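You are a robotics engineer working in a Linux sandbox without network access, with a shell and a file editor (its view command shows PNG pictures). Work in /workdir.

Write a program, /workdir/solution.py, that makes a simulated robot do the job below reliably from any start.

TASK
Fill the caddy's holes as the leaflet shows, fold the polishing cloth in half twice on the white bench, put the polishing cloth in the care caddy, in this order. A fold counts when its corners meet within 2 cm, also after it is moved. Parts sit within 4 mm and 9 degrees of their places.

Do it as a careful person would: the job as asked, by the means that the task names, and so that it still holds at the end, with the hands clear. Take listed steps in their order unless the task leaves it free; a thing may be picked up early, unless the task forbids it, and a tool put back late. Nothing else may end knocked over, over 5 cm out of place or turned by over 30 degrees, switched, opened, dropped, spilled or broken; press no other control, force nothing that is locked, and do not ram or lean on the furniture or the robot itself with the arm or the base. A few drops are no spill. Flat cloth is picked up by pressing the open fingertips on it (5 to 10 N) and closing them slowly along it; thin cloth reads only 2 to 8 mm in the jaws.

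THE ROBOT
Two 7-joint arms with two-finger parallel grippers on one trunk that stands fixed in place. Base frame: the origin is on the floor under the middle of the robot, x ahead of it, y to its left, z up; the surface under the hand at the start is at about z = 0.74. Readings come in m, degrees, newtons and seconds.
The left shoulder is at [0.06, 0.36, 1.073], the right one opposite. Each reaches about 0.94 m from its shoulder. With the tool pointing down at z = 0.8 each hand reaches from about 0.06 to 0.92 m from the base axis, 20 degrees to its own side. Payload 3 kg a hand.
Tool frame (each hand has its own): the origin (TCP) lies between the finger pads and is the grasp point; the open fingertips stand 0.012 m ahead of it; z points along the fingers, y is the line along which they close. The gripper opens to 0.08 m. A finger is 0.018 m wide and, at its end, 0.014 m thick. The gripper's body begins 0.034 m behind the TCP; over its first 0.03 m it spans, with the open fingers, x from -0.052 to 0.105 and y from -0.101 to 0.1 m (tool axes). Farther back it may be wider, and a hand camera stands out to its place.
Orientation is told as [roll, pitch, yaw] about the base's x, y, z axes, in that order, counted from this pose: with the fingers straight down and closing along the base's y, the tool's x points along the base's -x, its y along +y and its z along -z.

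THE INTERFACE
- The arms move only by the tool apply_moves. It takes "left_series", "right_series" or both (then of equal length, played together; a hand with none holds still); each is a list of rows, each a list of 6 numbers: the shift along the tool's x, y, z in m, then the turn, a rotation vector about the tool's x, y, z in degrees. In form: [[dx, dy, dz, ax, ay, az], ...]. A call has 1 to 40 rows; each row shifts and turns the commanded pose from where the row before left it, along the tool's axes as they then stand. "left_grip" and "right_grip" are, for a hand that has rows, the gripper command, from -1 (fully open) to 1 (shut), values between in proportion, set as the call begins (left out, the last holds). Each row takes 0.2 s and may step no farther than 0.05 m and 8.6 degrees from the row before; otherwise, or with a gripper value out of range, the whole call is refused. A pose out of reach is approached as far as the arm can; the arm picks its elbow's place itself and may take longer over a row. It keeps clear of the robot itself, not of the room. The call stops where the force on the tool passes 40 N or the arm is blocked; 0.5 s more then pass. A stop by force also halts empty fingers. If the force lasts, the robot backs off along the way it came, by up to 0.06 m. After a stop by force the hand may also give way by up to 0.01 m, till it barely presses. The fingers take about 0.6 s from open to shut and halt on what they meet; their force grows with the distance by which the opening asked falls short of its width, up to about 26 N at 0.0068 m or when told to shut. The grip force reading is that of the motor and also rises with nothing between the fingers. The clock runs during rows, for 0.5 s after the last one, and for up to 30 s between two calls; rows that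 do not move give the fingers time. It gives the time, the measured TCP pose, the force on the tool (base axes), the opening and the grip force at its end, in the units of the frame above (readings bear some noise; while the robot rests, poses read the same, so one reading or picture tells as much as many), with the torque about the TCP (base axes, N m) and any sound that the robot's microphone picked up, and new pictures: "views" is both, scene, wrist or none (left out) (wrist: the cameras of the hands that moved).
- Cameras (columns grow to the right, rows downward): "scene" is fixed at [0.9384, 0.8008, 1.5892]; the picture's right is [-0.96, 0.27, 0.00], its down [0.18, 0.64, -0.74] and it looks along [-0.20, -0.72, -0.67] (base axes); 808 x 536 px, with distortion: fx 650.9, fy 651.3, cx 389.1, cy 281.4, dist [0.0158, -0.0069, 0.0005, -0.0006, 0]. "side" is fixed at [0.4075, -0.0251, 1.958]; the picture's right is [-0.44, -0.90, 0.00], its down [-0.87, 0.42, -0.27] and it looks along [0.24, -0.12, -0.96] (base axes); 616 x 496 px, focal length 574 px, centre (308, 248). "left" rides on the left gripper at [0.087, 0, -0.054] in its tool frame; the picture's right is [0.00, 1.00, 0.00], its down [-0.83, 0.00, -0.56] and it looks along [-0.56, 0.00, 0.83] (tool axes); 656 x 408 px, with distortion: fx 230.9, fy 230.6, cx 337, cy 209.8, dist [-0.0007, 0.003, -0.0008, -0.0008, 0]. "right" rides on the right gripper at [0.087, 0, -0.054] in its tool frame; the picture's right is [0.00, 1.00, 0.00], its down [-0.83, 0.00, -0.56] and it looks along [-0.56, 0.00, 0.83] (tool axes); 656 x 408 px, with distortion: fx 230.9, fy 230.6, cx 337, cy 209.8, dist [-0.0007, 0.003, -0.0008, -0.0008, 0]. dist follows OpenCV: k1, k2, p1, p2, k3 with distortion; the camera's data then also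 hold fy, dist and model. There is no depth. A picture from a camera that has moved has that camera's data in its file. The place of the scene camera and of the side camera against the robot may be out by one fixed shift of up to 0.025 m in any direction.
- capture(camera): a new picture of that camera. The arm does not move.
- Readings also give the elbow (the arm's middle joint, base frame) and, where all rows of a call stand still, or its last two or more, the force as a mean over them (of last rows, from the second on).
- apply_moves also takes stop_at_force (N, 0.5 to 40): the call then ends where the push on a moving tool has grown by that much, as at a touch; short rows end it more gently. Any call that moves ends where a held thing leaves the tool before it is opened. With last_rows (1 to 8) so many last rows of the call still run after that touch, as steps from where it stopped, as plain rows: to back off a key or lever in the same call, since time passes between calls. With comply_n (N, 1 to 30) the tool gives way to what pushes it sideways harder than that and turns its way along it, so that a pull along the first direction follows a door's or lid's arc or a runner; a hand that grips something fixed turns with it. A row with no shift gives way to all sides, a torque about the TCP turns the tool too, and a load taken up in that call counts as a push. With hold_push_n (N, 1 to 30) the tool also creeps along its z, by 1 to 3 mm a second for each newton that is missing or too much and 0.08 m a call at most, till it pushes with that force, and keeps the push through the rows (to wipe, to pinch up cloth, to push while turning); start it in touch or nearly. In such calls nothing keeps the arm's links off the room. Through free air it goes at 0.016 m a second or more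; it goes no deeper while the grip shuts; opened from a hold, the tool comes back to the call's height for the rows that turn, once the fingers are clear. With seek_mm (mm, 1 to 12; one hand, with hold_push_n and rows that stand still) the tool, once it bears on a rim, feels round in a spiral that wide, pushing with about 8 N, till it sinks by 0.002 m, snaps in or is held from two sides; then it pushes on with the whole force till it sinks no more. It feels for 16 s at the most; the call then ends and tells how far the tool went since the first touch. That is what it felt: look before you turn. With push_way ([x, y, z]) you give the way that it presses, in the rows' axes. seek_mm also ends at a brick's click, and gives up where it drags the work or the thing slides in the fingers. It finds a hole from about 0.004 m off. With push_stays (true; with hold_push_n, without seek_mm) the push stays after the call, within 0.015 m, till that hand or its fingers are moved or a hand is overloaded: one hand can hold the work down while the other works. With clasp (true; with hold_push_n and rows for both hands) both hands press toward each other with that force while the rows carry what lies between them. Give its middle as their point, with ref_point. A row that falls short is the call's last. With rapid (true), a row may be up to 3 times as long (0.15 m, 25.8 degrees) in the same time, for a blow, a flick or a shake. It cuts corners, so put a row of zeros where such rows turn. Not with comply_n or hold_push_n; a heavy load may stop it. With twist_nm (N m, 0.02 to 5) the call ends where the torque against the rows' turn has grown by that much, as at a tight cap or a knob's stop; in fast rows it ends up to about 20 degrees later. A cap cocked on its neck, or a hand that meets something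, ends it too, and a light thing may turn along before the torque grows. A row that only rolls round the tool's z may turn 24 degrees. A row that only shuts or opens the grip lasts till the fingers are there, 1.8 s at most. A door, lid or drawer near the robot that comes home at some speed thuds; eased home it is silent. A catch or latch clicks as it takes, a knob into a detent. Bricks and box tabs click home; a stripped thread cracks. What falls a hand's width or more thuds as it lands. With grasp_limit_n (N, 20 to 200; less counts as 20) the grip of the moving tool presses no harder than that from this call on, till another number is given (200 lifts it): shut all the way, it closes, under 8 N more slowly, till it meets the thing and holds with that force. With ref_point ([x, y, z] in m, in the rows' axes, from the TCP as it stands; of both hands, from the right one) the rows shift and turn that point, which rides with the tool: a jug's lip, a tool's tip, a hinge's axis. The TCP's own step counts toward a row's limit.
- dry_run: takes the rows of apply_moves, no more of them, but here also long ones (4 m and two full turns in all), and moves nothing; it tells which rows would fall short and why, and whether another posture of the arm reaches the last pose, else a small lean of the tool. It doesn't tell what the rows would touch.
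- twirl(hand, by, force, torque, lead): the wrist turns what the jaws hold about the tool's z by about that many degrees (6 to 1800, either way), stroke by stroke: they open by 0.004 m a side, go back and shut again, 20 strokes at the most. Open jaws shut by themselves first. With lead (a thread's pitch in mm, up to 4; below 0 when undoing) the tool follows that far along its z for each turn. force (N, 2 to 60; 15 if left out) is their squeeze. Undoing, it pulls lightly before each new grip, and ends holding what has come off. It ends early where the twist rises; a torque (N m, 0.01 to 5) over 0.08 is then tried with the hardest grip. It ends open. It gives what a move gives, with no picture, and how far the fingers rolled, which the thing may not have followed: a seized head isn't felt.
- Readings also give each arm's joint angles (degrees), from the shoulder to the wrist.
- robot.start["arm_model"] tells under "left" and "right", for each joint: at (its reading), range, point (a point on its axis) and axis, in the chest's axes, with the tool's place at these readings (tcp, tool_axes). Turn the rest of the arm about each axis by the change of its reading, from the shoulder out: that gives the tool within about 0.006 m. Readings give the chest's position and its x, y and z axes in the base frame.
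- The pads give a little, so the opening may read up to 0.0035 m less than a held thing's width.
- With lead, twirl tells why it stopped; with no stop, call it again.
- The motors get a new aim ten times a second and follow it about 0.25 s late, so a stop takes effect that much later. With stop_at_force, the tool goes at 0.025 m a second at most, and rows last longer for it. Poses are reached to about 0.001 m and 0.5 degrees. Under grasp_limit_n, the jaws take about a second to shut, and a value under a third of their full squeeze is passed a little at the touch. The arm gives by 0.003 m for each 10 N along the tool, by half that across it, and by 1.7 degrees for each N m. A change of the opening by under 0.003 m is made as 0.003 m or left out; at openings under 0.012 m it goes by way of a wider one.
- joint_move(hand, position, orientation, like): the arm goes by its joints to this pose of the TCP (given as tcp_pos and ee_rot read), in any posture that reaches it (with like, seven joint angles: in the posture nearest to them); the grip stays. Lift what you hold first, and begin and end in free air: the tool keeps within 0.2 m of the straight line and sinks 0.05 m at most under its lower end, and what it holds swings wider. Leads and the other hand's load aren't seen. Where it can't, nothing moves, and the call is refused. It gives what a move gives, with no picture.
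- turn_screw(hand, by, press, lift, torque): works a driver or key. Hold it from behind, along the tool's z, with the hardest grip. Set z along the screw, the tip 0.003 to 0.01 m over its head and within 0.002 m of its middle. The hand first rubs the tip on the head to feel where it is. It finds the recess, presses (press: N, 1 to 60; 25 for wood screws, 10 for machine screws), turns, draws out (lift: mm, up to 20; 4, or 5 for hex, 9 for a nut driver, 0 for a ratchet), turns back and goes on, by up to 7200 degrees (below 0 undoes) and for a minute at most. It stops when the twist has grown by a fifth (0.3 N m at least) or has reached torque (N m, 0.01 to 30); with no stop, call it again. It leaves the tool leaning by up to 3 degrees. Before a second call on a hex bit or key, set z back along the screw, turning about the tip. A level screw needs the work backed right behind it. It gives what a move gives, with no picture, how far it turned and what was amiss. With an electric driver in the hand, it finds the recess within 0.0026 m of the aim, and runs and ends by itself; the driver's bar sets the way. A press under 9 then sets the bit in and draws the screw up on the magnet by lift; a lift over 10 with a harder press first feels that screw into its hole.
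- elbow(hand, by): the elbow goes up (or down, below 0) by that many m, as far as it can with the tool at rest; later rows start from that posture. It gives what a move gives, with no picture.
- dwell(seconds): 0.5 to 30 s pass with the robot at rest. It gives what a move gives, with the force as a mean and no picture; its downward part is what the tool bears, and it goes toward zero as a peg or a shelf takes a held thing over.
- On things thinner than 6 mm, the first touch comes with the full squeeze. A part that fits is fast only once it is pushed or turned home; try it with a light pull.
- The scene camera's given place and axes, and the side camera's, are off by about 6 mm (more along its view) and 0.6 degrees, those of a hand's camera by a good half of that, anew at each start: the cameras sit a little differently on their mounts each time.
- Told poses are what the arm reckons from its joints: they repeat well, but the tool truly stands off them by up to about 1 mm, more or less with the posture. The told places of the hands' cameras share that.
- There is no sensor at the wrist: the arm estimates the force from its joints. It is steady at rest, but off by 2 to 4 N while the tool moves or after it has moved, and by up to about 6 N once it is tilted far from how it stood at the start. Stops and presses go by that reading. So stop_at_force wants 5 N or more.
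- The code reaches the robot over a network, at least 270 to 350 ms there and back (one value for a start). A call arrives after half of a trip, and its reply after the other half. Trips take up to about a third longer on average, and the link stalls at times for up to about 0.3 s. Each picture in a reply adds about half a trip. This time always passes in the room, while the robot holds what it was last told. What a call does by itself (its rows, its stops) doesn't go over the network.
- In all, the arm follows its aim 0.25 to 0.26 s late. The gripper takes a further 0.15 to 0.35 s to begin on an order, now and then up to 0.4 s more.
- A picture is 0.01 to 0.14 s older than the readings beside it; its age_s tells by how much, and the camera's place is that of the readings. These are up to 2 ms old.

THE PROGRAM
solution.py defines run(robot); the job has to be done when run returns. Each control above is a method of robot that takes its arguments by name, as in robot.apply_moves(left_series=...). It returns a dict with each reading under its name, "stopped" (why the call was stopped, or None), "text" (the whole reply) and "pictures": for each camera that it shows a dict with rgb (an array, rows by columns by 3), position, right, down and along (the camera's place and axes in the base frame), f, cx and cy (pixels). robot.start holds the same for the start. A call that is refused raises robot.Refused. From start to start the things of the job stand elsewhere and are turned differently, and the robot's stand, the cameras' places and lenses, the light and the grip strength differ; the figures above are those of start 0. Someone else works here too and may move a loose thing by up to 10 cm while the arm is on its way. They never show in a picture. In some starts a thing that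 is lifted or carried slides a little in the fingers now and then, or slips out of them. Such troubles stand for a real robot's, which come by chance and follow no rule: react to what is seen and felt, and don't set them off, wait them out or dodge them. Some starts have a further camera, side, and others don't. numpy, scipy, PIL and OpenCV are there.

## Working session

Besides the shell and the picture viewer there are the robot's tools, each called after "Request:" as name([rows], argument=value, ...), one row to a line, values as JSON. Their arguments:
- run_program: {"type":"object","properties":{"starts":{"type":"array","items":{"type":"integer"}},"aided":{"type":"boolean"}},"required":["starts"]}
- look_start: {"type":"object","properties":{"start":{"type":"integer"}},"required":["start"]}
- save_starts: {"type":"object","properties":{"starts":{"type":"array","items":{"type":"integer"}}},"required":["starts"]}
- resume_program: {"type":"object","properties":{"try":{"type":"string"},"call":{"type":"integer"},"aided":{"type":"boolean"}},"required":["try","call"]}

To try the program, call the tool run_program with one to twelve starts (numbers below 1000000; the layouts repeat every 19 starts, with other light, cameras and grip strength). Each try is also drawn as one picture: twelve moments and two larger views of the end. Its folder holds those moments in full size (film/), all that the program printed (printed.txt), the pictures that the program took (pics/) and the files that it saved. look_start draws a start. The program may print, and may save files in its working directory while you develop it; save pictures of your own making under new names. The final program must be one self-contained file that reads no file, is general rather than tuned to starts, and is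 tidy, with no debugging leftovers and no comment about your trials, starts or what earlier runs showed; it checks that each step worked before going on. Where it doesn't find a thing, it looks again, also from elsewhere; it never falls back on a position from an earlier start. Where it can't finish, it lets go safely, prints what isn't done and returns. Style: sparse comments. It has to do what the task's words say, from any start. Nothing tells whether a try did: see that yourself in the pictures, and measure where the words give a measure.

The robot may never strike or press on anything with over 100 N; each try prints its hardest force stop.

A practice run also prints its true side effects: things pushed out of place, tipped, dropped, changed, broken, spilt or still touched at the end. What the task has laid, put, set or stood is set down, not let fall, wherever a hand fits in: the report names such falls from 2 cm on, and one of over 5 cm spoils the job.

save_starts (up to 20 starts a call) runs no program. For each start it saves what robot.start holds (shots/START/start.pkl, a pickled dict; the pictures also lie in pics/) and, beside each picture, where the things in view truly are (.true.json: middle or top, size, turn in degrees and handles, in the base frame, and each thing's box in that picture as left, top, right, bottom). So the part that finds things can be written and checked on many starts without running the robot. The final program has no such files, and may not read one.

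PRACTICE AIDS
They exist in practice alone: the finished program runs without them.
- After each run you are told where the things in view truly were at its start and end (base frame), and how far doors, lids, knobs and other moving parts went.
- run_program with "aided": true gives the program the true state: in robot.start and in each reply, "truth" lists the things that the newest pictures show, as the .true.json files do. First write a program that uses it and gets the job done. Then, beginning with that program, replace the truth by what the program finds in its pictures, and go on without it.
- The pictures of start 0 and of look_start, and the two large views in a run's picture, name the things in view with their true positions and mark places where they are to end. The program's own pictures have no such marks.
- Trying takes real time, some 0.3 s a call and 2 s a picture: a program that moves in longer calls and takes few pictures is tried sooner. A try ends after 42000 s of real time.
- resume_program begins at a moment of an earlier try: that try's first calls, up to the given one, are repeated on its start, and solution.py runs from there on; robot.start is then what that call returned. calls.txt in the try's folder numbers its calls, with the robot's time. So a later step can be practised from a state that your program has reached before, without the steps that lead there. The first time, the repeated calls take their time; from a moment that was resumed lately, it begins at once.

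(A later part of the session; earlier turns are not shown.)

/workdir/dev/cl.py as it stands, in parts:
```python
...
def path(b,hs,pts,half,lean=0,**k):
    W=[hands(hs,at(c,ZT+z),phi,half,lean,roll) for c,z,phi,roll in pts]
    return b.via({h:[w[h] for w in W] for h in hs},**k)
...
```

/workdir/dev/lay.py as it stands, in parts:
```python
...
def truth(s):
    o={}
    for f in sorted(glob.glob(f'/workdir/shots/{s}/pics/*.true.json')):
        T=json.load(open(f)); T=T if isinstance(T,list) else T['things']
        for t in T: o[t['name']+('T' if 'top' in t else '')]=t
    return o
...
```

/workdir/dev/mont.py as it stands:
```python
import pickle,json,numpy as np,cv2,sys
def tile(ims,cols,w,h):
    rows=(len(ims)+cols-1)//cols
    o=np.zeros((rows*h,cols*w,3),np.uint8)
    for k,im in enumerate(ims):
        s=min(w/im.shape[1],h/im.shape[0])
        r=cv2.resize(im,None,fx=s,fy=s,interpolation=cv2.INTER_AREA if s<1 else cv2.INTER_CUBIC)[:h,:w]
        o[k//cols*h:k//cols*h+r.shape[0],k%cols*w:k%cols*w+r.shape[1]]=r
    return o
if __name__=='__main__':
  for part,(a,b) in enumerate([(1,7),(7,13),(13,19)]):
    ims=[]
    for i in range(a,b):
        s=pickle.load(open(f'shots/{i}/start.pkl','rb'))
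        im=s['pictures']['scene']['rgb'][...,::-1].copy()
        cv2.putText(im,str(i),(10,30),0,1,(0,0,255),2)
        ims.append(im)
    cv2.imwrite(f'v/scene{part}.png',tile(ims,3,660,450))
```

```bash
cd /workdir; ls; ls dev; cat dev/base.py; cat dev/e15.py
```

```text
dev
pics
runs
shots
solution.py
start0
v
base.py
cl.py
cl2.py
e10.py
e11.py
e12.py
e13.py
e14.py
e15.py
e16.py
e2.py
e3.py
e4.py
e5.py
e6.py
e7.py
e8.py
e9.py
edge.py
fake.py
geo.py
kin.py
lay.py
mont.py
ov.py
rep.sh
sh2.py
show.py
t1.py
wave.py
import numpy as np, pickle, os, time
from scipy.spatial.transform import Rotation as Rot
np.set_printoptions(precision=4,suppress=True,linewidth=200)
R0=np.diag([-1.,1,-1]); H=['left','right']; Z=np.array([0,0,1.])
def L(*a): print(*a,file=open('log.txt','a'))
def ori(yaw=0,lean=0,roll=0): return Rot.from_euler('xyz',[roll,-lean,yaw],degrees=True).as_matrix()@R0
def unit(v): return np.asarray(v,float)/np.linalg.norm(v)
def yawx(v): return np.degrees(np.arctan2(-v[1],-v[0]))
def startno(): return int(os.getcwd().split('start')[-1].split('_')[0])
def about(ax,deg): return Rot.from_rotvec(unit(ax)*np.radians(deg)).as_matrix()
def at(p,z): return np.array([p[0],p[1],z])
class B:
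    def __init__(s,robot):
        s.robot=robot; s.r=robot.start; s.T={}; s.see(robot.start)
    def see(s,r):
        for t in r.get('truth',[]):
            s.T[t['name']+('T' if 'top' in t else '')]=t
    def pose(s,h):
        r=s.r; return np.array(r[h+'_tcp_pos']),Rot.from_euler('xyz',r[h+'_ee_rot'],degrees=True).as_matrix()@R0
    def call(s,tag='',**k):
        t=time.time(); r=s.robot.apply_moves(**k); s.r=r; s.see(r)
        for h in H:
            if h+'_series' in k: L(tag,h[0],r[h+'_tcp_pos'],r[h+'_ee_rot'],'F',r[h+'_contact_force'],'w',r[h+'_grip_width'],r['clock'],r['stopped'] or '',round(time.time()-t),'J',np.round(r[h+'_joint angles']).astype(int).tolist())
        return r
    def series(s,ways,step,ang):
        cur={h:s.pose(h) for h in ways}; out={h:[] for h in ways}
        for i in range(len(next(iter(ways.values())))):
            n=1;d={}
            for h in ways:
                p0,Ra=cur[h]; p,R=ways[h][i]; p=np.array(p,float); rv=Rot.from_matrix(Ra.T@R).as_rotvec(); d[h]=(p0,Ra,p,rv); cur[h]=(p,R)
                n=max(n,int(np.ceil(max(np.linalg.norm(p-p0)/step,np.degrees(np.linalg.norm(rv))/ang))))
            for h,(p0,Ra,p,rv) in d.items():
                for j in range(n): out[h].append(list((Ra@Rot.from_rotvec(rv*j/n).as_matrix()).T@(p-p0)/n)+list(np.degrees(rv)/n))
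        return {h+'_series':v for h,v in out.items()}
    def via(s,ways,step=0.04,ang=8,tag='',grip=None,**k):
        if grip is not None:
            for h in ways: k[h+'_grip']=1-(grip[h] if isinstance(grip,dict) else grip)/0.04
        r=s.call(tag,**s.series(ways,step,ang),**k)
        if any(np.linalg.norm(s.pose(h)[0]-ways[h][-1][0])>0.006 for h in ways): L('!! short',tag,r['stopped'])
        return r
    def go(s,goals,**k): return s.via({h:[g] for h,g in goals.items()},**k)
    def still(s,hs,n,tag='',grip=None,**k):
        for h in hs:
            k[h+'_series']=[[0]*6]*n
            if grip is not None: k[h+'_grip']=1-(grip[h] if isinstance(grip,dict) else grip)/0.04
        return s.call(tag,**k)
    def corners(s): return np.array(s.T['polishing cloth']['own_corners'])
    def up(s,hs,dz,**k): return s.go({h:(s.pose(h)[0]+Z*dz,s.pose(h)[1]) for h in hs},**k)
    def pinch(s,goals,W,speed,F=7):
        hs=list(goals)
        s.go({h:(at(p,0.80),R) for h,(p,R) in goals.items()},grip=W)
        s.go({h:(at(p,0.7545),R) for h,(p,R) in goals.items()},step=0.02)
        s.still(hs,3,hold_push_n=F,tag='push')
        k={}
        if speed=='limit': k['grasp_limit_n']=25
        if speed=='steps': speed=3
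        if isinstance(speed,int):
            for f in np.linspace(1,0.1,speed+1)[1:-1]: s.still(hs,1,grip={h:W[h]*f for h in hs},hold_push_n=F,tag='part')
        s.still(hs,4,grip=0,hold_push_n=F,tag='shut',views='wrist',**k)
        return all(s.r[h+'_grip_width']>0.0013 for h in hs)
def mm(v): return np.round(np.asarray(v)*1000).astype(int).tolist()
def mm(v): return np.round(np.asarray(v)*1000).astype(int).tolist()
def dirv(a): return np.array([np.cos(np.radians(a)),np.sin(np.radians(a)),0])
def ang(v): return np.degrees(np.arctan2(v[1],v[0]))
ZT=0.7535
SW=[(0,0.135),(0.02,0.118),(0.045,0.098),(0.07,0.075),(0.095,0.05),(0.118,0.026),(0.135,0.012),(0.145,0.008)]
def pair(c,phi,half,ln=(0,0)):
    s=dirv(phi); return {'left':(c+s*half,about(np.cross(Z,s),ln[0])@ori(phi-180)),'right':(c-s*half,about(np.cross(Z,-s),ln[1])@ori(phi))}
def seq(b,P,**k): return b.via({h:[p[h] for p in P] for h in P[0]},**k)
def rep(b,tag,d,i=0):
    C=b.corners(); s=np.cross(Z,d); T=b.T['polishing cloth']
    L('##',tag,[mm([(c-C[i])@d,(c-C[i])@s,c[2]-.741]) for c in C],T['top_z'],T['lies_open'],'D',mm(max(np.linalg.norm(a-c) for a in C for c in C)))
def fold1(b,A,al,far,W=0.04):
    C=b.corners(); f=unit(at(C[3]+C[2]-C[0]-C[1],0)); phi=ang(f)+90; c=C.mean(0)+f*0.0035
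    d,s=dirv(al),dirv(al+90); p1=al+180*(far=='right'); ln=(0,-10) if far=='right' else (0,10)
    b.go(pair(at(c,0.9),phi,0.15),grip=W)
    ok=b.pinch(pair(c,phi,0.131),{h:W for h in H},3,7); L('# held',[b.r[h+'_grip_width']*1000 for h in H])
    if not ok: return
    G=A+d*0.151+s*(0.132-0.145); c2=G-s*0.02
    P=[pair(at(c,ZT+z),phi,0.131) for z in (0.015,0.04,0.075,0.11,0.145,0.16)]
    n=int(abs(p1-phi)/7)+1
    P+=[pair(at(c+(c2-c)*u,ZT+0.16),phi+(p1-phi)*u,0.131,np.array(ln)*u) for u in np.linspace(0,1,n+1)[1:]]
    seq(b,P+P[-1:]*3,tag='hoist')
    seq(b,[pair(at(G+s*u,ZT+z),p1,0.131,ln) for u,z in SW],tag='lay')
    b.still(H,3,grip=0.05); b.up(H,0.08,step=0.02); b.up(H,0.06)
    pl,pr=b.pose('left')[0],b.pose('right')[0]
    if far=='left': b.via({'left':[(pl+[0,0.04,0],ori(al-175)),(pl+[-.04,0.08,0],ori(al-130)),(pl+[-.15,0.1,0],ori(al-90))],'right':[(pr+[0,-0.12,0],ori(al+10)),(pr+[0,-0.2,0],ori(al+50)),(pr+[0,-0.22,0],ori(al+90))]},views='both')
    else: b.via({'left':[(pl+[0,0.05,0],ori(al-30)),(pl+[0.03,0.06,0],ori(al-90))],'right':[(pr+[-0.02,-0.12,0],ori(al+150)),(pr+[-0.2,-0.18,0],ori(al+90))]},views='both')
    rep(b,'fold1',d); return True

RHO=30
def RR(al,r,ln): return about(dirv(al+90),-r)@about(dirv(al),ln)@ori(al+90)
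def scoop(b,xe,y,al,ln,other={}):
    R=RR(al,RHO,ln); d=dirv(al); n=R[:,1]*np.sign(R[:,1]@d); W=0.08
    def T(u,z,w): return {'right':(np.array([xe+u,y+u*np.tan(np.radians(al)),0.7415+z])+n*w/2-0.012*R[:,2],R)}
    b.go({**other,**T(-0.05,0.1,W)},grip={'left':0.04,'right':W},views='wrist')
    seq(b,[T(-0.045,0.03,W),T(-0.034,-0.005,W),T(-0.022,-0.026,W)],step=0.015,tag='low',views='wrist')
    seq(b,[T(-0.007,-0.025,W),T(-0.006,0.001,W)],step=0.005,views='wrist',tag='scoop')
    for w in (0.062,0.044,0.026): seq(b,[T(-0.006,0.001,w)],step=0.004,grip=w,tag='part')
    b.still(['right'],1,grip=0.013); b.still(['right'],3,grip=0,views='wrist',tag='shut')
    return T(-0.006,0.001,0.026)['right'][0]+0.012*R[:,2]
def fold2(b,xe,al,V):
    near,end=[1,2],[0,3]; LN=V['ln']
    C=b.corners(); L('## fold1 over',mm(xe-C[near,0]),mm(C[near,2]-.741),mm(C[near,1]))
    d,s=dirv(al),dirv(al+90); E0=at(d*(C[end].mean(0)@d-0.303)+s*max(C[near]@s),0)
    RL=lambda a:about(-dirv(a),3)@ori(a-90)
    cl=E0+s*0.128+d*V['pin']; p=E0+s*0.010
    j=scoop(b,xe,p[1]+(xe-p[0])*d[1]/d[0],al,LN,{'left':(at(cl+s*0.04,0.88),RL(al))})
    ins={'right':(j-E0)@d,'left':V['pin']+0.02}
    b.pinch({'left':(cl,RL(al))},{'left':0.04},3,7)
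    L('# held',[round(b.r[h+'_grip_width']*1000,1) for h in H],mm(ins['right']),mm(b.corners()[near,2]-.741))
    if min(b.r[h+'_grip_width'] for h in H)<0.0006: return
    def P(u,z,th,r,a=0,y=E0[1]):
        d,s=dirv(a),dirv(a+90); t=d*np.cos(np.radians(th))+Z*np.sin(np.radians(th)); o={}
        for h,R,off,low in (('left',RL(a),0.128-V['in'],0.014),('right',RR(a,r,LN),0.010,0.012)):
            p=np.array([xe,y,0.7415+z])+d*u+s*off-t*ins[h]; p[2]=max(p[2],0.7415+low); o[h]=(p-0.012*R[:,2],R)
        return o
    u0=E0[0]-xe; rr=V['rho']
    seq(b,[P(u0+u,z,th,r,al*k) for u,z,th,r,k in [(0.003,0.03,155,RHO,1),(0.012,0.07,135,25,1),(0.03,0.12,120,20,1),(0.04,0.17,108,15,1),(0.04,0.22,100,10,1),(0.03,0.27,95,rr,.8),(0.015,0.325,90,rr,.4),(-0.012,0.325,90,rr,0)]]+[P(-0.03,0.325,90,rr)]*5,step=0.025,views='both',tag='lift')
    C=b.corners(); L('## hang',mm(C-[xe,E0[1],.741]))
    uf=V['uf']
    seq(b,[P(u,z,th,rr) for u,z,th in [(-0.03,0.26,90),(0,0.255,90),(0.03,0.235,85),(0.07,0.2,80),(0.11,0.17,70),(0.15,0.145,60),(0.19,0.125,52),(uf,0.115,48)]],step=0.02,views='both',tag='out')
    C=b.corners(); L('## out',mm(C[end]-[xe,E0[1],.741])); y=C[end,1].max(); v=V['v2']
    way=[(0.19,0.13,65),(0.15,0.14,85),(0.115,0.135,100),(0.08,0.115,115),(0.05,0.09,128),(0.025,0.062,140),(0.005,0.035,155),(-0.012,0.018,170),(-0.018,0.011,180)]
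    seq(b,[P(u+0.018-v,z,th,rr+(V['land']-rr)*k/8,0,E0[1]+(y-E0[1])*min(1,k/3)) for k,(u,z,th) in enumerate(way)],step=0.02,views='wrist',tag='back')
    L('## laid',mm(b.corners()-[xe,y,.741]))
    b.still(H,4,grip={'left':0.045,'right':0.07},views='wrist')
    (pl,Rl),(pr,Rr)=b.pose('left'),b.pose('right')
    b.via({'left':[(pl+Z*0.06,Rl),(pl+[0.03,0.04,0.13],Rl)],'right':[(pr+[-0.02,0,0.05],Rr),(pr+[-0.02,-0.02,0.11],Rr)]},step=0.025,views='both')
    b.go({'left':(np.array([0.55,0.5,1.0]),ori(-60))},views='scene')
    C=b.corners(); L('## fold2',mm(C-[xe,y,.741]),b.T['polishing cloth']['top_z'],'D',mm(spread(C))); return True
def spread(C): return max(np.linalg.norm(a-c) for a in C for c in C)
def move(b,xe,V):
    C=b.corners()
    if spread(C)>0.045: return
    off=V['off']; j=scoop(b,xe,C[:,1].max()+off,0,0); C=b.corners()
    L('# held',[b.r['right_grip_width']*1000],mm(C-j),'D',mm(spread(C)))
    if b.r['right_grip_width']<0.001: return
    tip=lambda p,R:(p-0.012*R[:,2],R)
    b.via({'right':[tip(j+[u,0,z],RR(0,r,0)) for u,z,r in [(0.005,0.025,28),(0.02,0.06,22),(0.05,0.1,12),(0.07,0.135,4),(0.08,0.17,0),(0.08,0.3,0)]]},step=0.025,views='both')
    C=b.corners(); L('## hung',mm(C-b.pose('right')[0]),'D',mm(spread(C)))
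    t=b.T['care caddyT']; c=np.array(t['top']); row=dirv(t['yaw']+90); yw=ang(row); yw+=360*(yw<-100); R=ori(yw)
    d=-R[:,1]*np.sign(RR(0,0,0)[0,1])*-1; n=0.125
    G=c-row*(0.075-off)-d*(0.075-0.02)
    p0=b.pose('right')[0]; S=at(G+d*n,p0[2])
    b.via({'right':[(p0+(S-p0)*u,ori(90+(yw-90)*u)) for u in (.25,.5,.75,1)]+[(S,R)]*3},step=0.03,views='wrist')
    b.via({'right':[tip(at(G+d*n*(1-u/0.145),0.7475+max(0.007,z*n/0.131)),R) for u,z in SW]},step=0.02,views='wrist')
    C=b.corners(); L('## down',mm([(q-C[0])@np.c_[d,row,Z] for q in C]),'D',mm(spread(C)))
    b.still(['right'],3,grip=0.04,views='wrist'); b.up(['right'],0.08,step=0.02,views='wrist'); b.up(['right'],0.08,views='both')
    C=b.corners(); T=b.T['polishing cloth']; L('## moved',mm([(q-C[0])@np.c_[d,row,Z] for q in C]),T['top_z'],T['lies_open'],'D',mm(spread(C)))
D={'al':-12,'v':.020,'pin':.024,'ln':10,'rho':5,'uf':.228,'v2':.018,'land':30,'off':.04,'in':.002}
VAR=[{},dict(off=.015,uf=.222,v2=.024),dict(off=.07,land=10,ln=5),dict(al=-6,pin=.032,off=.03,rho=15,v=.018),dict(off=.05,uf=.234,v2=.016,pin=.028),dict(al=0,pin=.042,v=.017,off=.025,**{'in':.005})]
def run(robot):
    b=B(robot); V={**D,**VAR[startno()//19%6]}; L(V)
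    try:
        xe=b.T['white benchT']['top'][0]-0.36; A=np.array([xe-V['v'],b.T['marker holder']['centre'][1]+0.155-0.2*np.sin(np.radians(V['al'])),0])
        if fold1(b,A,V['al'],'left') and fold2(b,xe,V['al'],V): move(b,xe,V)
    except Exception:
        import traceback; L('!! crash',traceback.format_exc())
```

```bash
cd /workdir; cat dev/e16.py; cat dev/kin.py; cat dev/fake.py; cat dev/geo.py; cat dev/lay.py
```

```text
def mm(v): return np.round(np.asarray(v)*1000).astype(int).tolist()
def dirv(a): return np.array([np.cos(np.radians(a)),np.sin(np.radians(a)),0])
def ang(v): return np.degrees(np.arctan2(v[1],v[0]))
ZT=0.7535
SW=[(0,0.135),(0.02,0.118),(0.045,0.098),(0.07,0.075),(0.095,0.05),(0.118,0.026),(0.135,0.012),(0.145,0.008)]
def pair(c,phi,half,ln=(0,0)):
    s=dirv(phi); return {'left':(c+s*half,about(np.cross(Z,s),ln[0])@ori(phi-180)),'right':(c-s*half,about(np.cross(Z,-s),ln[1])@ori(phi))}
def seq(b,P,**k): return b.via({h:[p[h] for p in P] for h in P[0]},**k)
def rep(b,tag,d,i=0):
    C=b.corners(); s=np.cross(Z,d); T=b.T['polishing cloth']
    L('##',tag,[mm([(c-C[i])@d,(c-C[i])@s,c[2]-.741]) for c in C],T['top_z'],T['lies_open'],'D',mm(max(np.linalg.norm(a-c) for a in C for c in C)))

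def drag(b,p,R,dv,F,W=0.08):
    b.go({'right':(at(p,0.79),R)},grip=W); b.go({'right':(at(p,0.758),R)},step=0.02)
    b.still(['right'],4,hold_push_n=F,tag='push',views='wrist'); C0=b.corners()
    n=int(np.linalg.norm(dv)/0.004)+1
    b.call('drag',right_series=[list(R.T@np.array(dv)/n)+[0,0,0]]*n,hold_push_n=F)
    b.up(['right'],0.08,step=0.02,views='wrist'); L('## drag',F,mm(dv),mm(b.corners()-C0))
def run(robot):
    b=B(robot); pl,pr=b.pose('left')[0],b.pose('right')[0]
    b.via({'left':[(pl+[0,0.03,0.02],ori(-170)),(pl+[0,0.15,0.02],ori(-130)),(pl+[-.1,0.3,0.02],ori(-90))],'right':[(pr+[0,-0.12,0],ori(10)),(pr+[0,-0.15,0],ori(50)),(pr+[0.1,-0.1,0],ori(90))]},views='both')
    for F,dy in ((4,0.02),(4,-0.02),(9,0.02),(9,-0.02)):
        c=b.corners().mean(0); drag(b,c+[0,0.1 if dy>0 else 0.03,0],ori(90),[0,dy,0],F)
    for F,dx in ((4,0.03),(4,-0.02),(9,-0.015)):
        C=b.corners(); c=C[[0,3]].mean(0)+[-0.03,0.065,0] if dx>0 else C[[1,2]].mean(0)+[0.035,0.065,0]; drag(b,c,ori(0),[dx,0,0],F)
import numpy as np, pickle
from scipy.spatial.transform import Rotation as Rot
from scipy.optimize import least_squares
M=pickle.load(open('/workdir/shots/0/start.pkl','rb'))['arm_model']
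R0=np.diag([-1.,1,-1]); Z=np.array([0,0,1.]); CH=np.array([0,0,1.073])
def fk(h,q):
    m=M[h]; R=np.eye(3); t=np.zeros(3); P=[];A=[]
    for a,p,d in zip(np.array(m['axis']),np.array(m['point']),np.radians(np.array(q)-m['at'])):
        P.append(R@p+t+CH); A.append(R@a)
        Q=Rot.from_rotvec(a/np.linalg.norm(a)*d).as_matrix(); t=R@(p-Q@p)+t; R=R@Q
    return R@m['tcp']+t+CH,R@np.array(m['tool_axes']).T,np.array(P),np.array(A)
def ik(h,p,R,q0,w=0.0003):
    lo,hi=np.array(M[h]['range']).T; home=np.array([0,0,0,125,0,60,0.]); wt=np.array([.3,0,1,0,1,0,0])
    def f(q):
        a,B,_,_=fk(h,q); return np.r_[(a-p)*10,Rot.from_matrix(B@R.T).as_rotvec()*2,(q-home)*wt*w]
    q=least_squares(f,np.clip(q0,lo+1,hi-1),bounds=(lo,hi)).x
    return q,np.linalg.norm(fk(h,q)[0]-p)
def ori(yaw=0,lean=0,roll=0): return Rot.from_euler('xyz',[roll,-lean,yaw],degrees=True).as_matrix()@R0
def about(ax,deg): return Rot.from_rotvec(np.array(ax)/np.linalg.norm(ax)*np.radians(deg)).as_matrix()
def dirv(a): return np.array([np.cos(np.radians(a)),np.sin(np.radians(a)),0])
def segd(a,b,c,d):
    u=np.linspace(0,1,15)[:,None]; return np.linalg.norm((a+(b-a)*u)[:,None]-(c+(d-c)*u)[None],axis=2).min()
def caps(h,q):
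    p,R,P,A=fk(h,q); z=R[:,2]
    return {'up':(P[0],P[2],.07),'fore':(P[3],P[4],.065),'w6':(P[4],p-z*.207,.05),'w7':(p-z*.25,p-z*.11,.046)}
def gap(ql,qr):
    a,b=caps('left',ql),caps('right',qr)
    return min((round(segd(*a[i][:2],*b[j][:2])-a[i][2]-b[j][2],3),i,j) for i in a for j in b)
if __name__=='__main__':
    np.set_printoptions(precision=3,suppress=True,linewidth=200)
    print(fk('left',[98,21,-52,172,0,-32,-40])[0],fk('right',[32,16,15,141,-109,19,58])[0],gap([98,21,-52,172,0,-32,-40],[32,16,15,141,-109,19,58]),gap([88,24,-43,169,0,-33,-41],[31,23,15,137,-115,19,62]))
    for al in (-20,-35):
      for xe,y in [(.3,.05),(.35,.05),(.35,.2),(.4,.2),(.5,.05),(.5,.2)]:
        d=dirv(al); s=dirv(al+90); A=np.array([xe-.02,y,.75]); out=[]
        ql,qr=np.array([0,0,0,125,0,60,-60.]),np.array([40,0,0,125,0,60,-60.])
        for nm,pr,Rr,pl,Rl in [('lay',A+d*.28+s*.145,ori(al+180),A+d*.02+s*.145,ori(al)),
            ('scoop',A-d*.01,about(s,-30)@ori(al+90),A+d*.025+s*.135,ori(al-90)),
            ('top',A+d*.1+Z*.15+s*.008,ori(al+90),A+d*.1+s*.135+Z*.15,ori(al-90)),
            ('land',A+d*.24+s*.008,ori(al+90),A+d*.24+s*.135,ori(al-90))]:
            ql,e1=ik('left',pl,Rl,ql); qr,e2=ik('right',pr,Rr,qr)
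            print(al,xe,y,nm,ql.round().astype(int),qr.round().astype(int),round(e1+e2,3),gap(ql,qr))
# kinematic stand-in to catch programming errors: python dev/fake.py START
import sys,pickle,os,numpy as np,importlib.util
sys.path.insert(0,'/workdir/dev')
from lay import truth
from scipy.spatial.transform import Rotation as Rot
R0=np.diag([-1.,1,-1]); n=int(sys.argv[1])
class F:
    class Refused(Exception): pass
    def __init__(s):
        s.start=pickle.load(open(f'/workdir/shots/{n%19}/start.pkl','rb')); s.start['truth']=list(truth(n%19).values()); s.r=dict(s.start)
    def apply_moves(s,**k):
        r=s.r=dict(s.r); ls={len(k[h+'_series']) for h in('left','right') if h+'_series' in k}; assert len(ls)==1 and 1<=min(ls)<=40,ls
        for h in('left','right'):
            if h+'_series' not in k: continue
            p=np.array(r[h+'_tcp_pos']); R=Rot.from_euler('xyz',r[h+'_ee_rot'],degrees=True).as_matrix()@R0
            for w in k[h+'_series']:
                assert np.linalg.norm(w[:3])<=.05 and np.linalg.norm(w[3:])<=8.6
                p=p+R@w[:3]; R=R@Rot.from_rotvec(w[3:],degrees=True).as_matrix()
            r[h+'_tcp_pos']=p.round(4).tolist(); r[h+'_ee_rot']=Rot.from_matrix(R@R0).as_euler('xyz',degrees=True).round(1).tolist()
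            if h+'_grip' in k: assert abs(k[h+'_grip'])<=1; r[h+'_grip_width']=max(.002,round((1-k[h+'_grip'])*.04,4))
        r['clock']+=.2*min(ls)+.8; return r
os.makedirs(f'/tmp/f_start{n}',exist_ok=True); os.chdir(f'/tmp/f_start{n}'); open('log.txt','w')
sp=importlib.util.spec_from_file_location('s','/workdir/solution.py'); m=importlib.util.module_from_spec(sp); sp.loader.exec_module(m); m.run(F())
print(open('log.txt').read())
import numpy as np, cv2, pickle
from scipy.spatial.transform import Rotation as Rot
from scipy.optimize import least_squares
class Cam:
    def __init__(s,p):
        s.rgb=p['rgb']; s.c=np.array(p['position'],float)
        M=np.stack([p['right'],p['down'],p['along']],1).astype(float)
        u,_,v=np.linalg.svd(M); s.R=u@v
        s.K=np.array([[p['f'],0,p['cx']],[0,p.get('fy',p['f']),p['cy']],[0,0,1.]]); s.d=np.array(p.get('dist',[0]*5),float)
    def proj(s,P):
        q=(np.asarray(P,float)-s.c)@s.R; x=q[...,0]/q[...,2]; y=q[...,1]/q[...,2]
        k1,k2,p1,p2,k3=s.d; r2=x*x+y*y; k=1+k1*r2+k2*r2**2+k3*r2**3
        return np.stack([s.K[0,0]*(x*k+2*p1*x*y+p2*(r2+2*x*x))+s.K[0,2],s.K[1,1]*(y*k+p1*(r2+2*y*y)+2*p2*x*y)+s.K[1,2]],-1)
    def ray(s,uv):
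        n=cv2.undistortPoints(np.asarray(uv,float).reshape(-1,1,2),s.K,s.d)[:,0]
        return np.c_[n,np.ones(len(n))]@s.R.T
    def hit(s,uv,z):
        r=s.ray(uv); return s.c+r*((z-s.c[2])/r[:,2:])
    def rect(s,O,U,V,nu,nv):
        a,b=np.meshgrid(np.arange(nu),np.arange(nv))
        uv=s.proj(O+a[...,None]*U+b[...,None]*V).astype(np.float32)
        return cv2.remap(s.rgb,uv[...,0],uv[...,1],cv2.INTER_CUBIC)
import json,glob,numpy as np
def truth(s):
    o={}
    for f in sorted(glob.glob(f'/workdir/shots/{s}/pics/*.true.json')):
        T=json.load(open(f)); T=T if isinstance(T,list) else T['things']
        for t in T: o[t['name']+('T' if 'top' in t else '')]=t
    return o
if __name__=='__main__':
  for s in range(19):
    T=truth(s); P=lambda n:np.array(T[n].get('centre',T[n].get('top')))
    ymax=max(P(n)[1] for n in T if any(k in n for k in('bottle','crayon','brush','touch')))
    lf=[n for n in T if 'leaf' in n][0]
    print(s,'x0 %.2f by %.2f'%(P('white benchT')[0]-.33,P('white benchT')[1]),'cloth',P('polishing cloth')[:2].round(2),'holder',P('marker holder')[:2].round(2),round(T['marker holder'].get('yaw',0)),'caddy',P('care caddy')[:2].round(2),round(T['care caddy'].get('yaw',0)),'leaf',P(lf)[:2].round(2),round(T[lf].get('yaw',0)),'partsy %.2f'%ymax)
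```

View /workdir/start0/pics/000_scene.png

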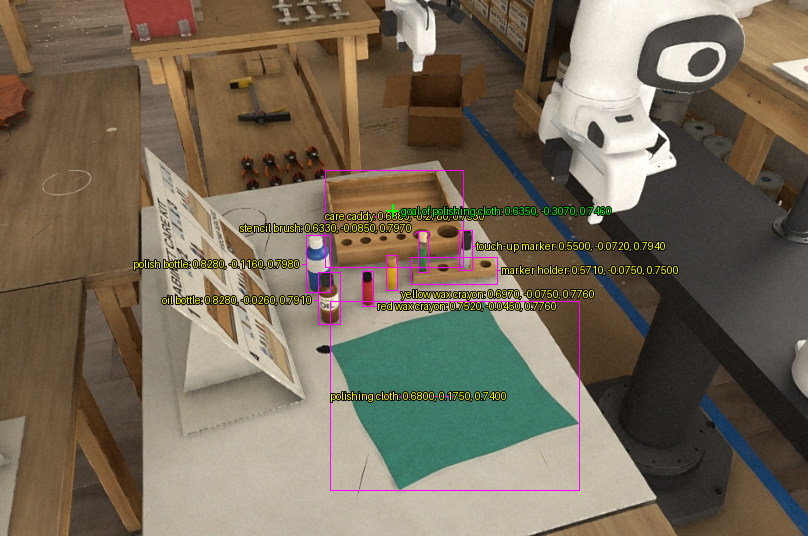

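```bash
cd /workdir; ls runs; ls runs/002_start3/pics | head -50; cat dev/show.py; python -c "
import sys; sys.path.insert(0,'dev')
from lay import *
T=truth(3)
for k,t in T.items(): print(k,{a:b for a,b in t.items() if a not in('name','box','box_px')})
" | cut -c1-420
```

```text
002_start3
003_start1
004_start1
005_start1
005_start13
006_start1
006_start108
006_start13
006_start20
006_start32
006_start39
006_start51
006_start58
006_start70
006_start77
006_start89
006_start96
007_start1
007_start108
007_start13
007_start20
007_start32
007_start39
007_start51
007_start58
007_start70
007_start77
007_start89
007_start96
008_start1
008_start16
009_start1
009_start108
009_start13
009_start20
009_start32
009_start39
009_start51
009_start58
009_start70
009_start77
009_start89
009_start96
010_start1
010_start101
010_start20
010_start25
010_start39
010_start44
010_start58
010_start6
010_start63
010_start77
010_start82
010_start96
011_start1
011_start101
011_start20
011_start25
011_start39
011_start44
011_start58
011_start6
011_start63
011_start77
011_start82
011_start96
012_start1
012_start101
012_start20
012_start25
012_start39
012_start44
012_start58
012_start6
012_start63
012_start77
012_start82
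012_start96
013_start1
013_start101
013_start20
013_start25
013_start39
013_start44
013_start58
013_start6
013_start63
013_start77
013_start82
013_start96
014_start1
014_start101
014_start20
014_start25
014_start39
014_start44
014_start58
014_start6
014_start63
014_start77
014_start82
014_start96
015_start6
016_start1
016_start101
016_start20
016_start25
016_start39
016_start44
016_start58
016_start6
016_start63
016_start77
016_start82
016_start96
017_start1
017_start101
017_start20
017_start25
017_start39
017_start44
017_start58
017_start6
017_start63
017_start77
017_start82
017_start96
018_start6
000_left.json
000_left.png
000_right.json
000_right.png
000_scene.json
000_scene.png
000_side.json
000_side.png
002_right.json
002_right.png
003_right.json
003_right.png
004_right.json
004_right.png
006_right.json
006_right.png
007_right.json
007_right.png
009_right.json
009_right.png
010_right.json
010_right.png
011_right.json
011_right.png
013_right.json
013_right.png
014_right.json
014_right.png
015_right.json
015_right.png
017_right.json
017_right.png
018_left.json
018_left.png
018_scene.json
018_scene.png
import sys,cv2,glob
sys.path.insert(0,'/workdir/dev')
from mont import tile
out=sys.argv[1]; cols=int(sys.argv[2]); w=int(sys.argv[3]); fs=sys.argv[4:]
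ims=[]
for f in fs:
    im=cv2.imread(f); cv2.putText(im,f.split('/')[-1][:-4],(5,18),0,0.6,(0,255,255),2); ims.append(im)
h=int(w*ims[0].shape[0]/ims[0].shape[1])
cv2.imwrite(out,tile(ims,cols,w,h))
care caddy {'centre': [0.673, -0.27, 0.758], 'size': [0.26, 0.27, 0.036], 'yaw': -90.0, 'tilt': 0, 'foot_top_z': [0.74, 0.776]}
polish bottle {'centre': [0.735, -0.087, 0.798], 'size': [0.042, 0.042, 0.117], 'yaw': 60.0, 'tilt': 0, 'foot_top_z': [0.74, 0.857]}
oil bottle {'centre': [0.805, -0.095, 0.791], 'size': [0.034, 0.034, 0.102], 'yaw': 52.0, 'tilt': 0, 'foot_top_z': [0.74, 0.842]}
yellow wax crayon {'centre': [0.765, 0.022, 0.776], 'size': [0.02, 0.02, 0.072], 'yaw': -28.0, 'tilt': 0, 'foot_top_z': [0.74, 0.812]}
touch-up marker {'centre': [0.569, -0.063, 0.794], 'size': [0.019, 0.019, 0.096], 'yaw': -78.0, 'tilt': 0, 'foot_top_z': [0.746, 0.842]}
red wax crayon {'centre': [0.45, 0.027, 0.776], 'size': [0.02, 0.02, 0.072], 'yaw': -152.0, 'tilt': 0, 'foot_top_z': [0.74, 0.812]}
stencil brush {'centre': [0.652, -0.046, 0.797], 'size': [0.016, 0.016, 0.102], 'yaw': -78.0, 'tilt': 0, 'foot_top_z': [0.746, 0.848]}
polishing cloth {'centre': [0.628, 0.252, 0.74], 'corners': [[0.786, 0.391, 0.741], [0.484, 0.421, 0.741], [0.461, 0.12, 0.741], [0.763, 0.09, 0.741]], 'top_z': 0.743, 'own_corners': [[0.484, 0.421, 0.741], [0.461, 0.12, 0.741], [0.763, 0.09, 0.741], [0.786, 0.391, 0.741]], 'lies_open': 1.0}
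white benchT {'top': [0.76, 0.035, 0.74], 'size': [0.9, 0.66], 'yaw': -90.0}
care caddyT {'top': [0.643, -0.27, 0.746], 'size': [0.248, 0.199], 'yaw': -90.0}
marker holder {'centre': [0.59, -0.059, 0.75], 'size': [0.036, 0.164, 0.02], 'yaw': -78.0, 'tilt': 0, 'foot_top_z': [0.74, 0.76]}
care kit leaflet {'centre': [0.954, -0.003, 0.873], 'size': [0.42, 0.193, 0.265], 'yaw': -91.0, 'tilt': 0, 'foot_top_z': [0.74, 1.005]}
```

```bash
cd /workdir; cat dev/mont.py | head -20; P=runs/002_start3/pics; python dev/show.py v/a.png 3 656 $P/000_right.png $P/002_right.png $P/004_right.png $P/007_right.png $P/010_right.png $P/011_right.png $P/013_right.png $P/015_right.png $P/017_right.png; python - <<'E'
import json
for n in ['000','002','004','007','010','011','013','015','017']:
    j=json.load(open(f'/workdir/runs/002_start3/pics/{n}_right.json')); print(n,j['position'],j['along'])
E
```

```text
import pickle,json,numpy as np,cv2,sys
def tile(ims,cols,w,h):
    rows=(len(ims)+cols-1)//cols
    o=np.zeros((rows*h,cols*w,3),np.uint8)
    for k,im in enumerate(ims):
        s=min(w/im.shape[1],h/im.shape[0])
        r=cv2.resize(im,None,fx=s,fy=s,interpolation=cv2.INTER_AREA if s<1 else cv2.INTER_CUBIC)[:h,:w]
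        o[k//cols*h:k//cols*h+r.shape[0],k%cols*w:k%cols*w+r.shape[1]]=r
    return o
if __name__=='__main__':
  for part,(a,b) in enumerate([(1,7),(7,13),(13,19)]):
    ims=[]
    for i in range(a,b):
        s=pickle.load(open(f'shots/{i}/start.pkl','rb'))
        im=s['pictures']['scene']['rgb'][...,::-1].copy()
        cv2.putText(im,str(i),(10,30),0,1,(0,0,255),2)
        ims.append(im)
    cv2.imwrite(f'v/scene{part}.png',tile(ims,3,660,450))
000 [0.4063, -0.284, 1.1433] [0.5634, 0.0003, -0.8263]
002 [0.6915, -0.2699, 1.0039] [0.5616, 0.0, -0.8274]
004 [0.7173, -0.3311, 0.9525] [0.3982, 0.3946, -0.8281]
007 [0.7145, -0.2701, 0.9802] [0.2467, -0.0024, -0.9691]
010 [0.7784, -0.1831, 0.953] [-0.0038, -0.565, -0.8251]
011 [0.6781, -0.2694, 0.9209] [0.8116, -0.0002, -0.5842]
013 [0.6627, -0.101, 0.9835] [0.5668, -0.0032, -0.8239]
015 [0.5132, -0.05, 0.9727] [0.5635, 0.0017, -0.8261]
017 [0.5137, -0.3006, 1.054] [0.5652, 0.0, -0.825]
```

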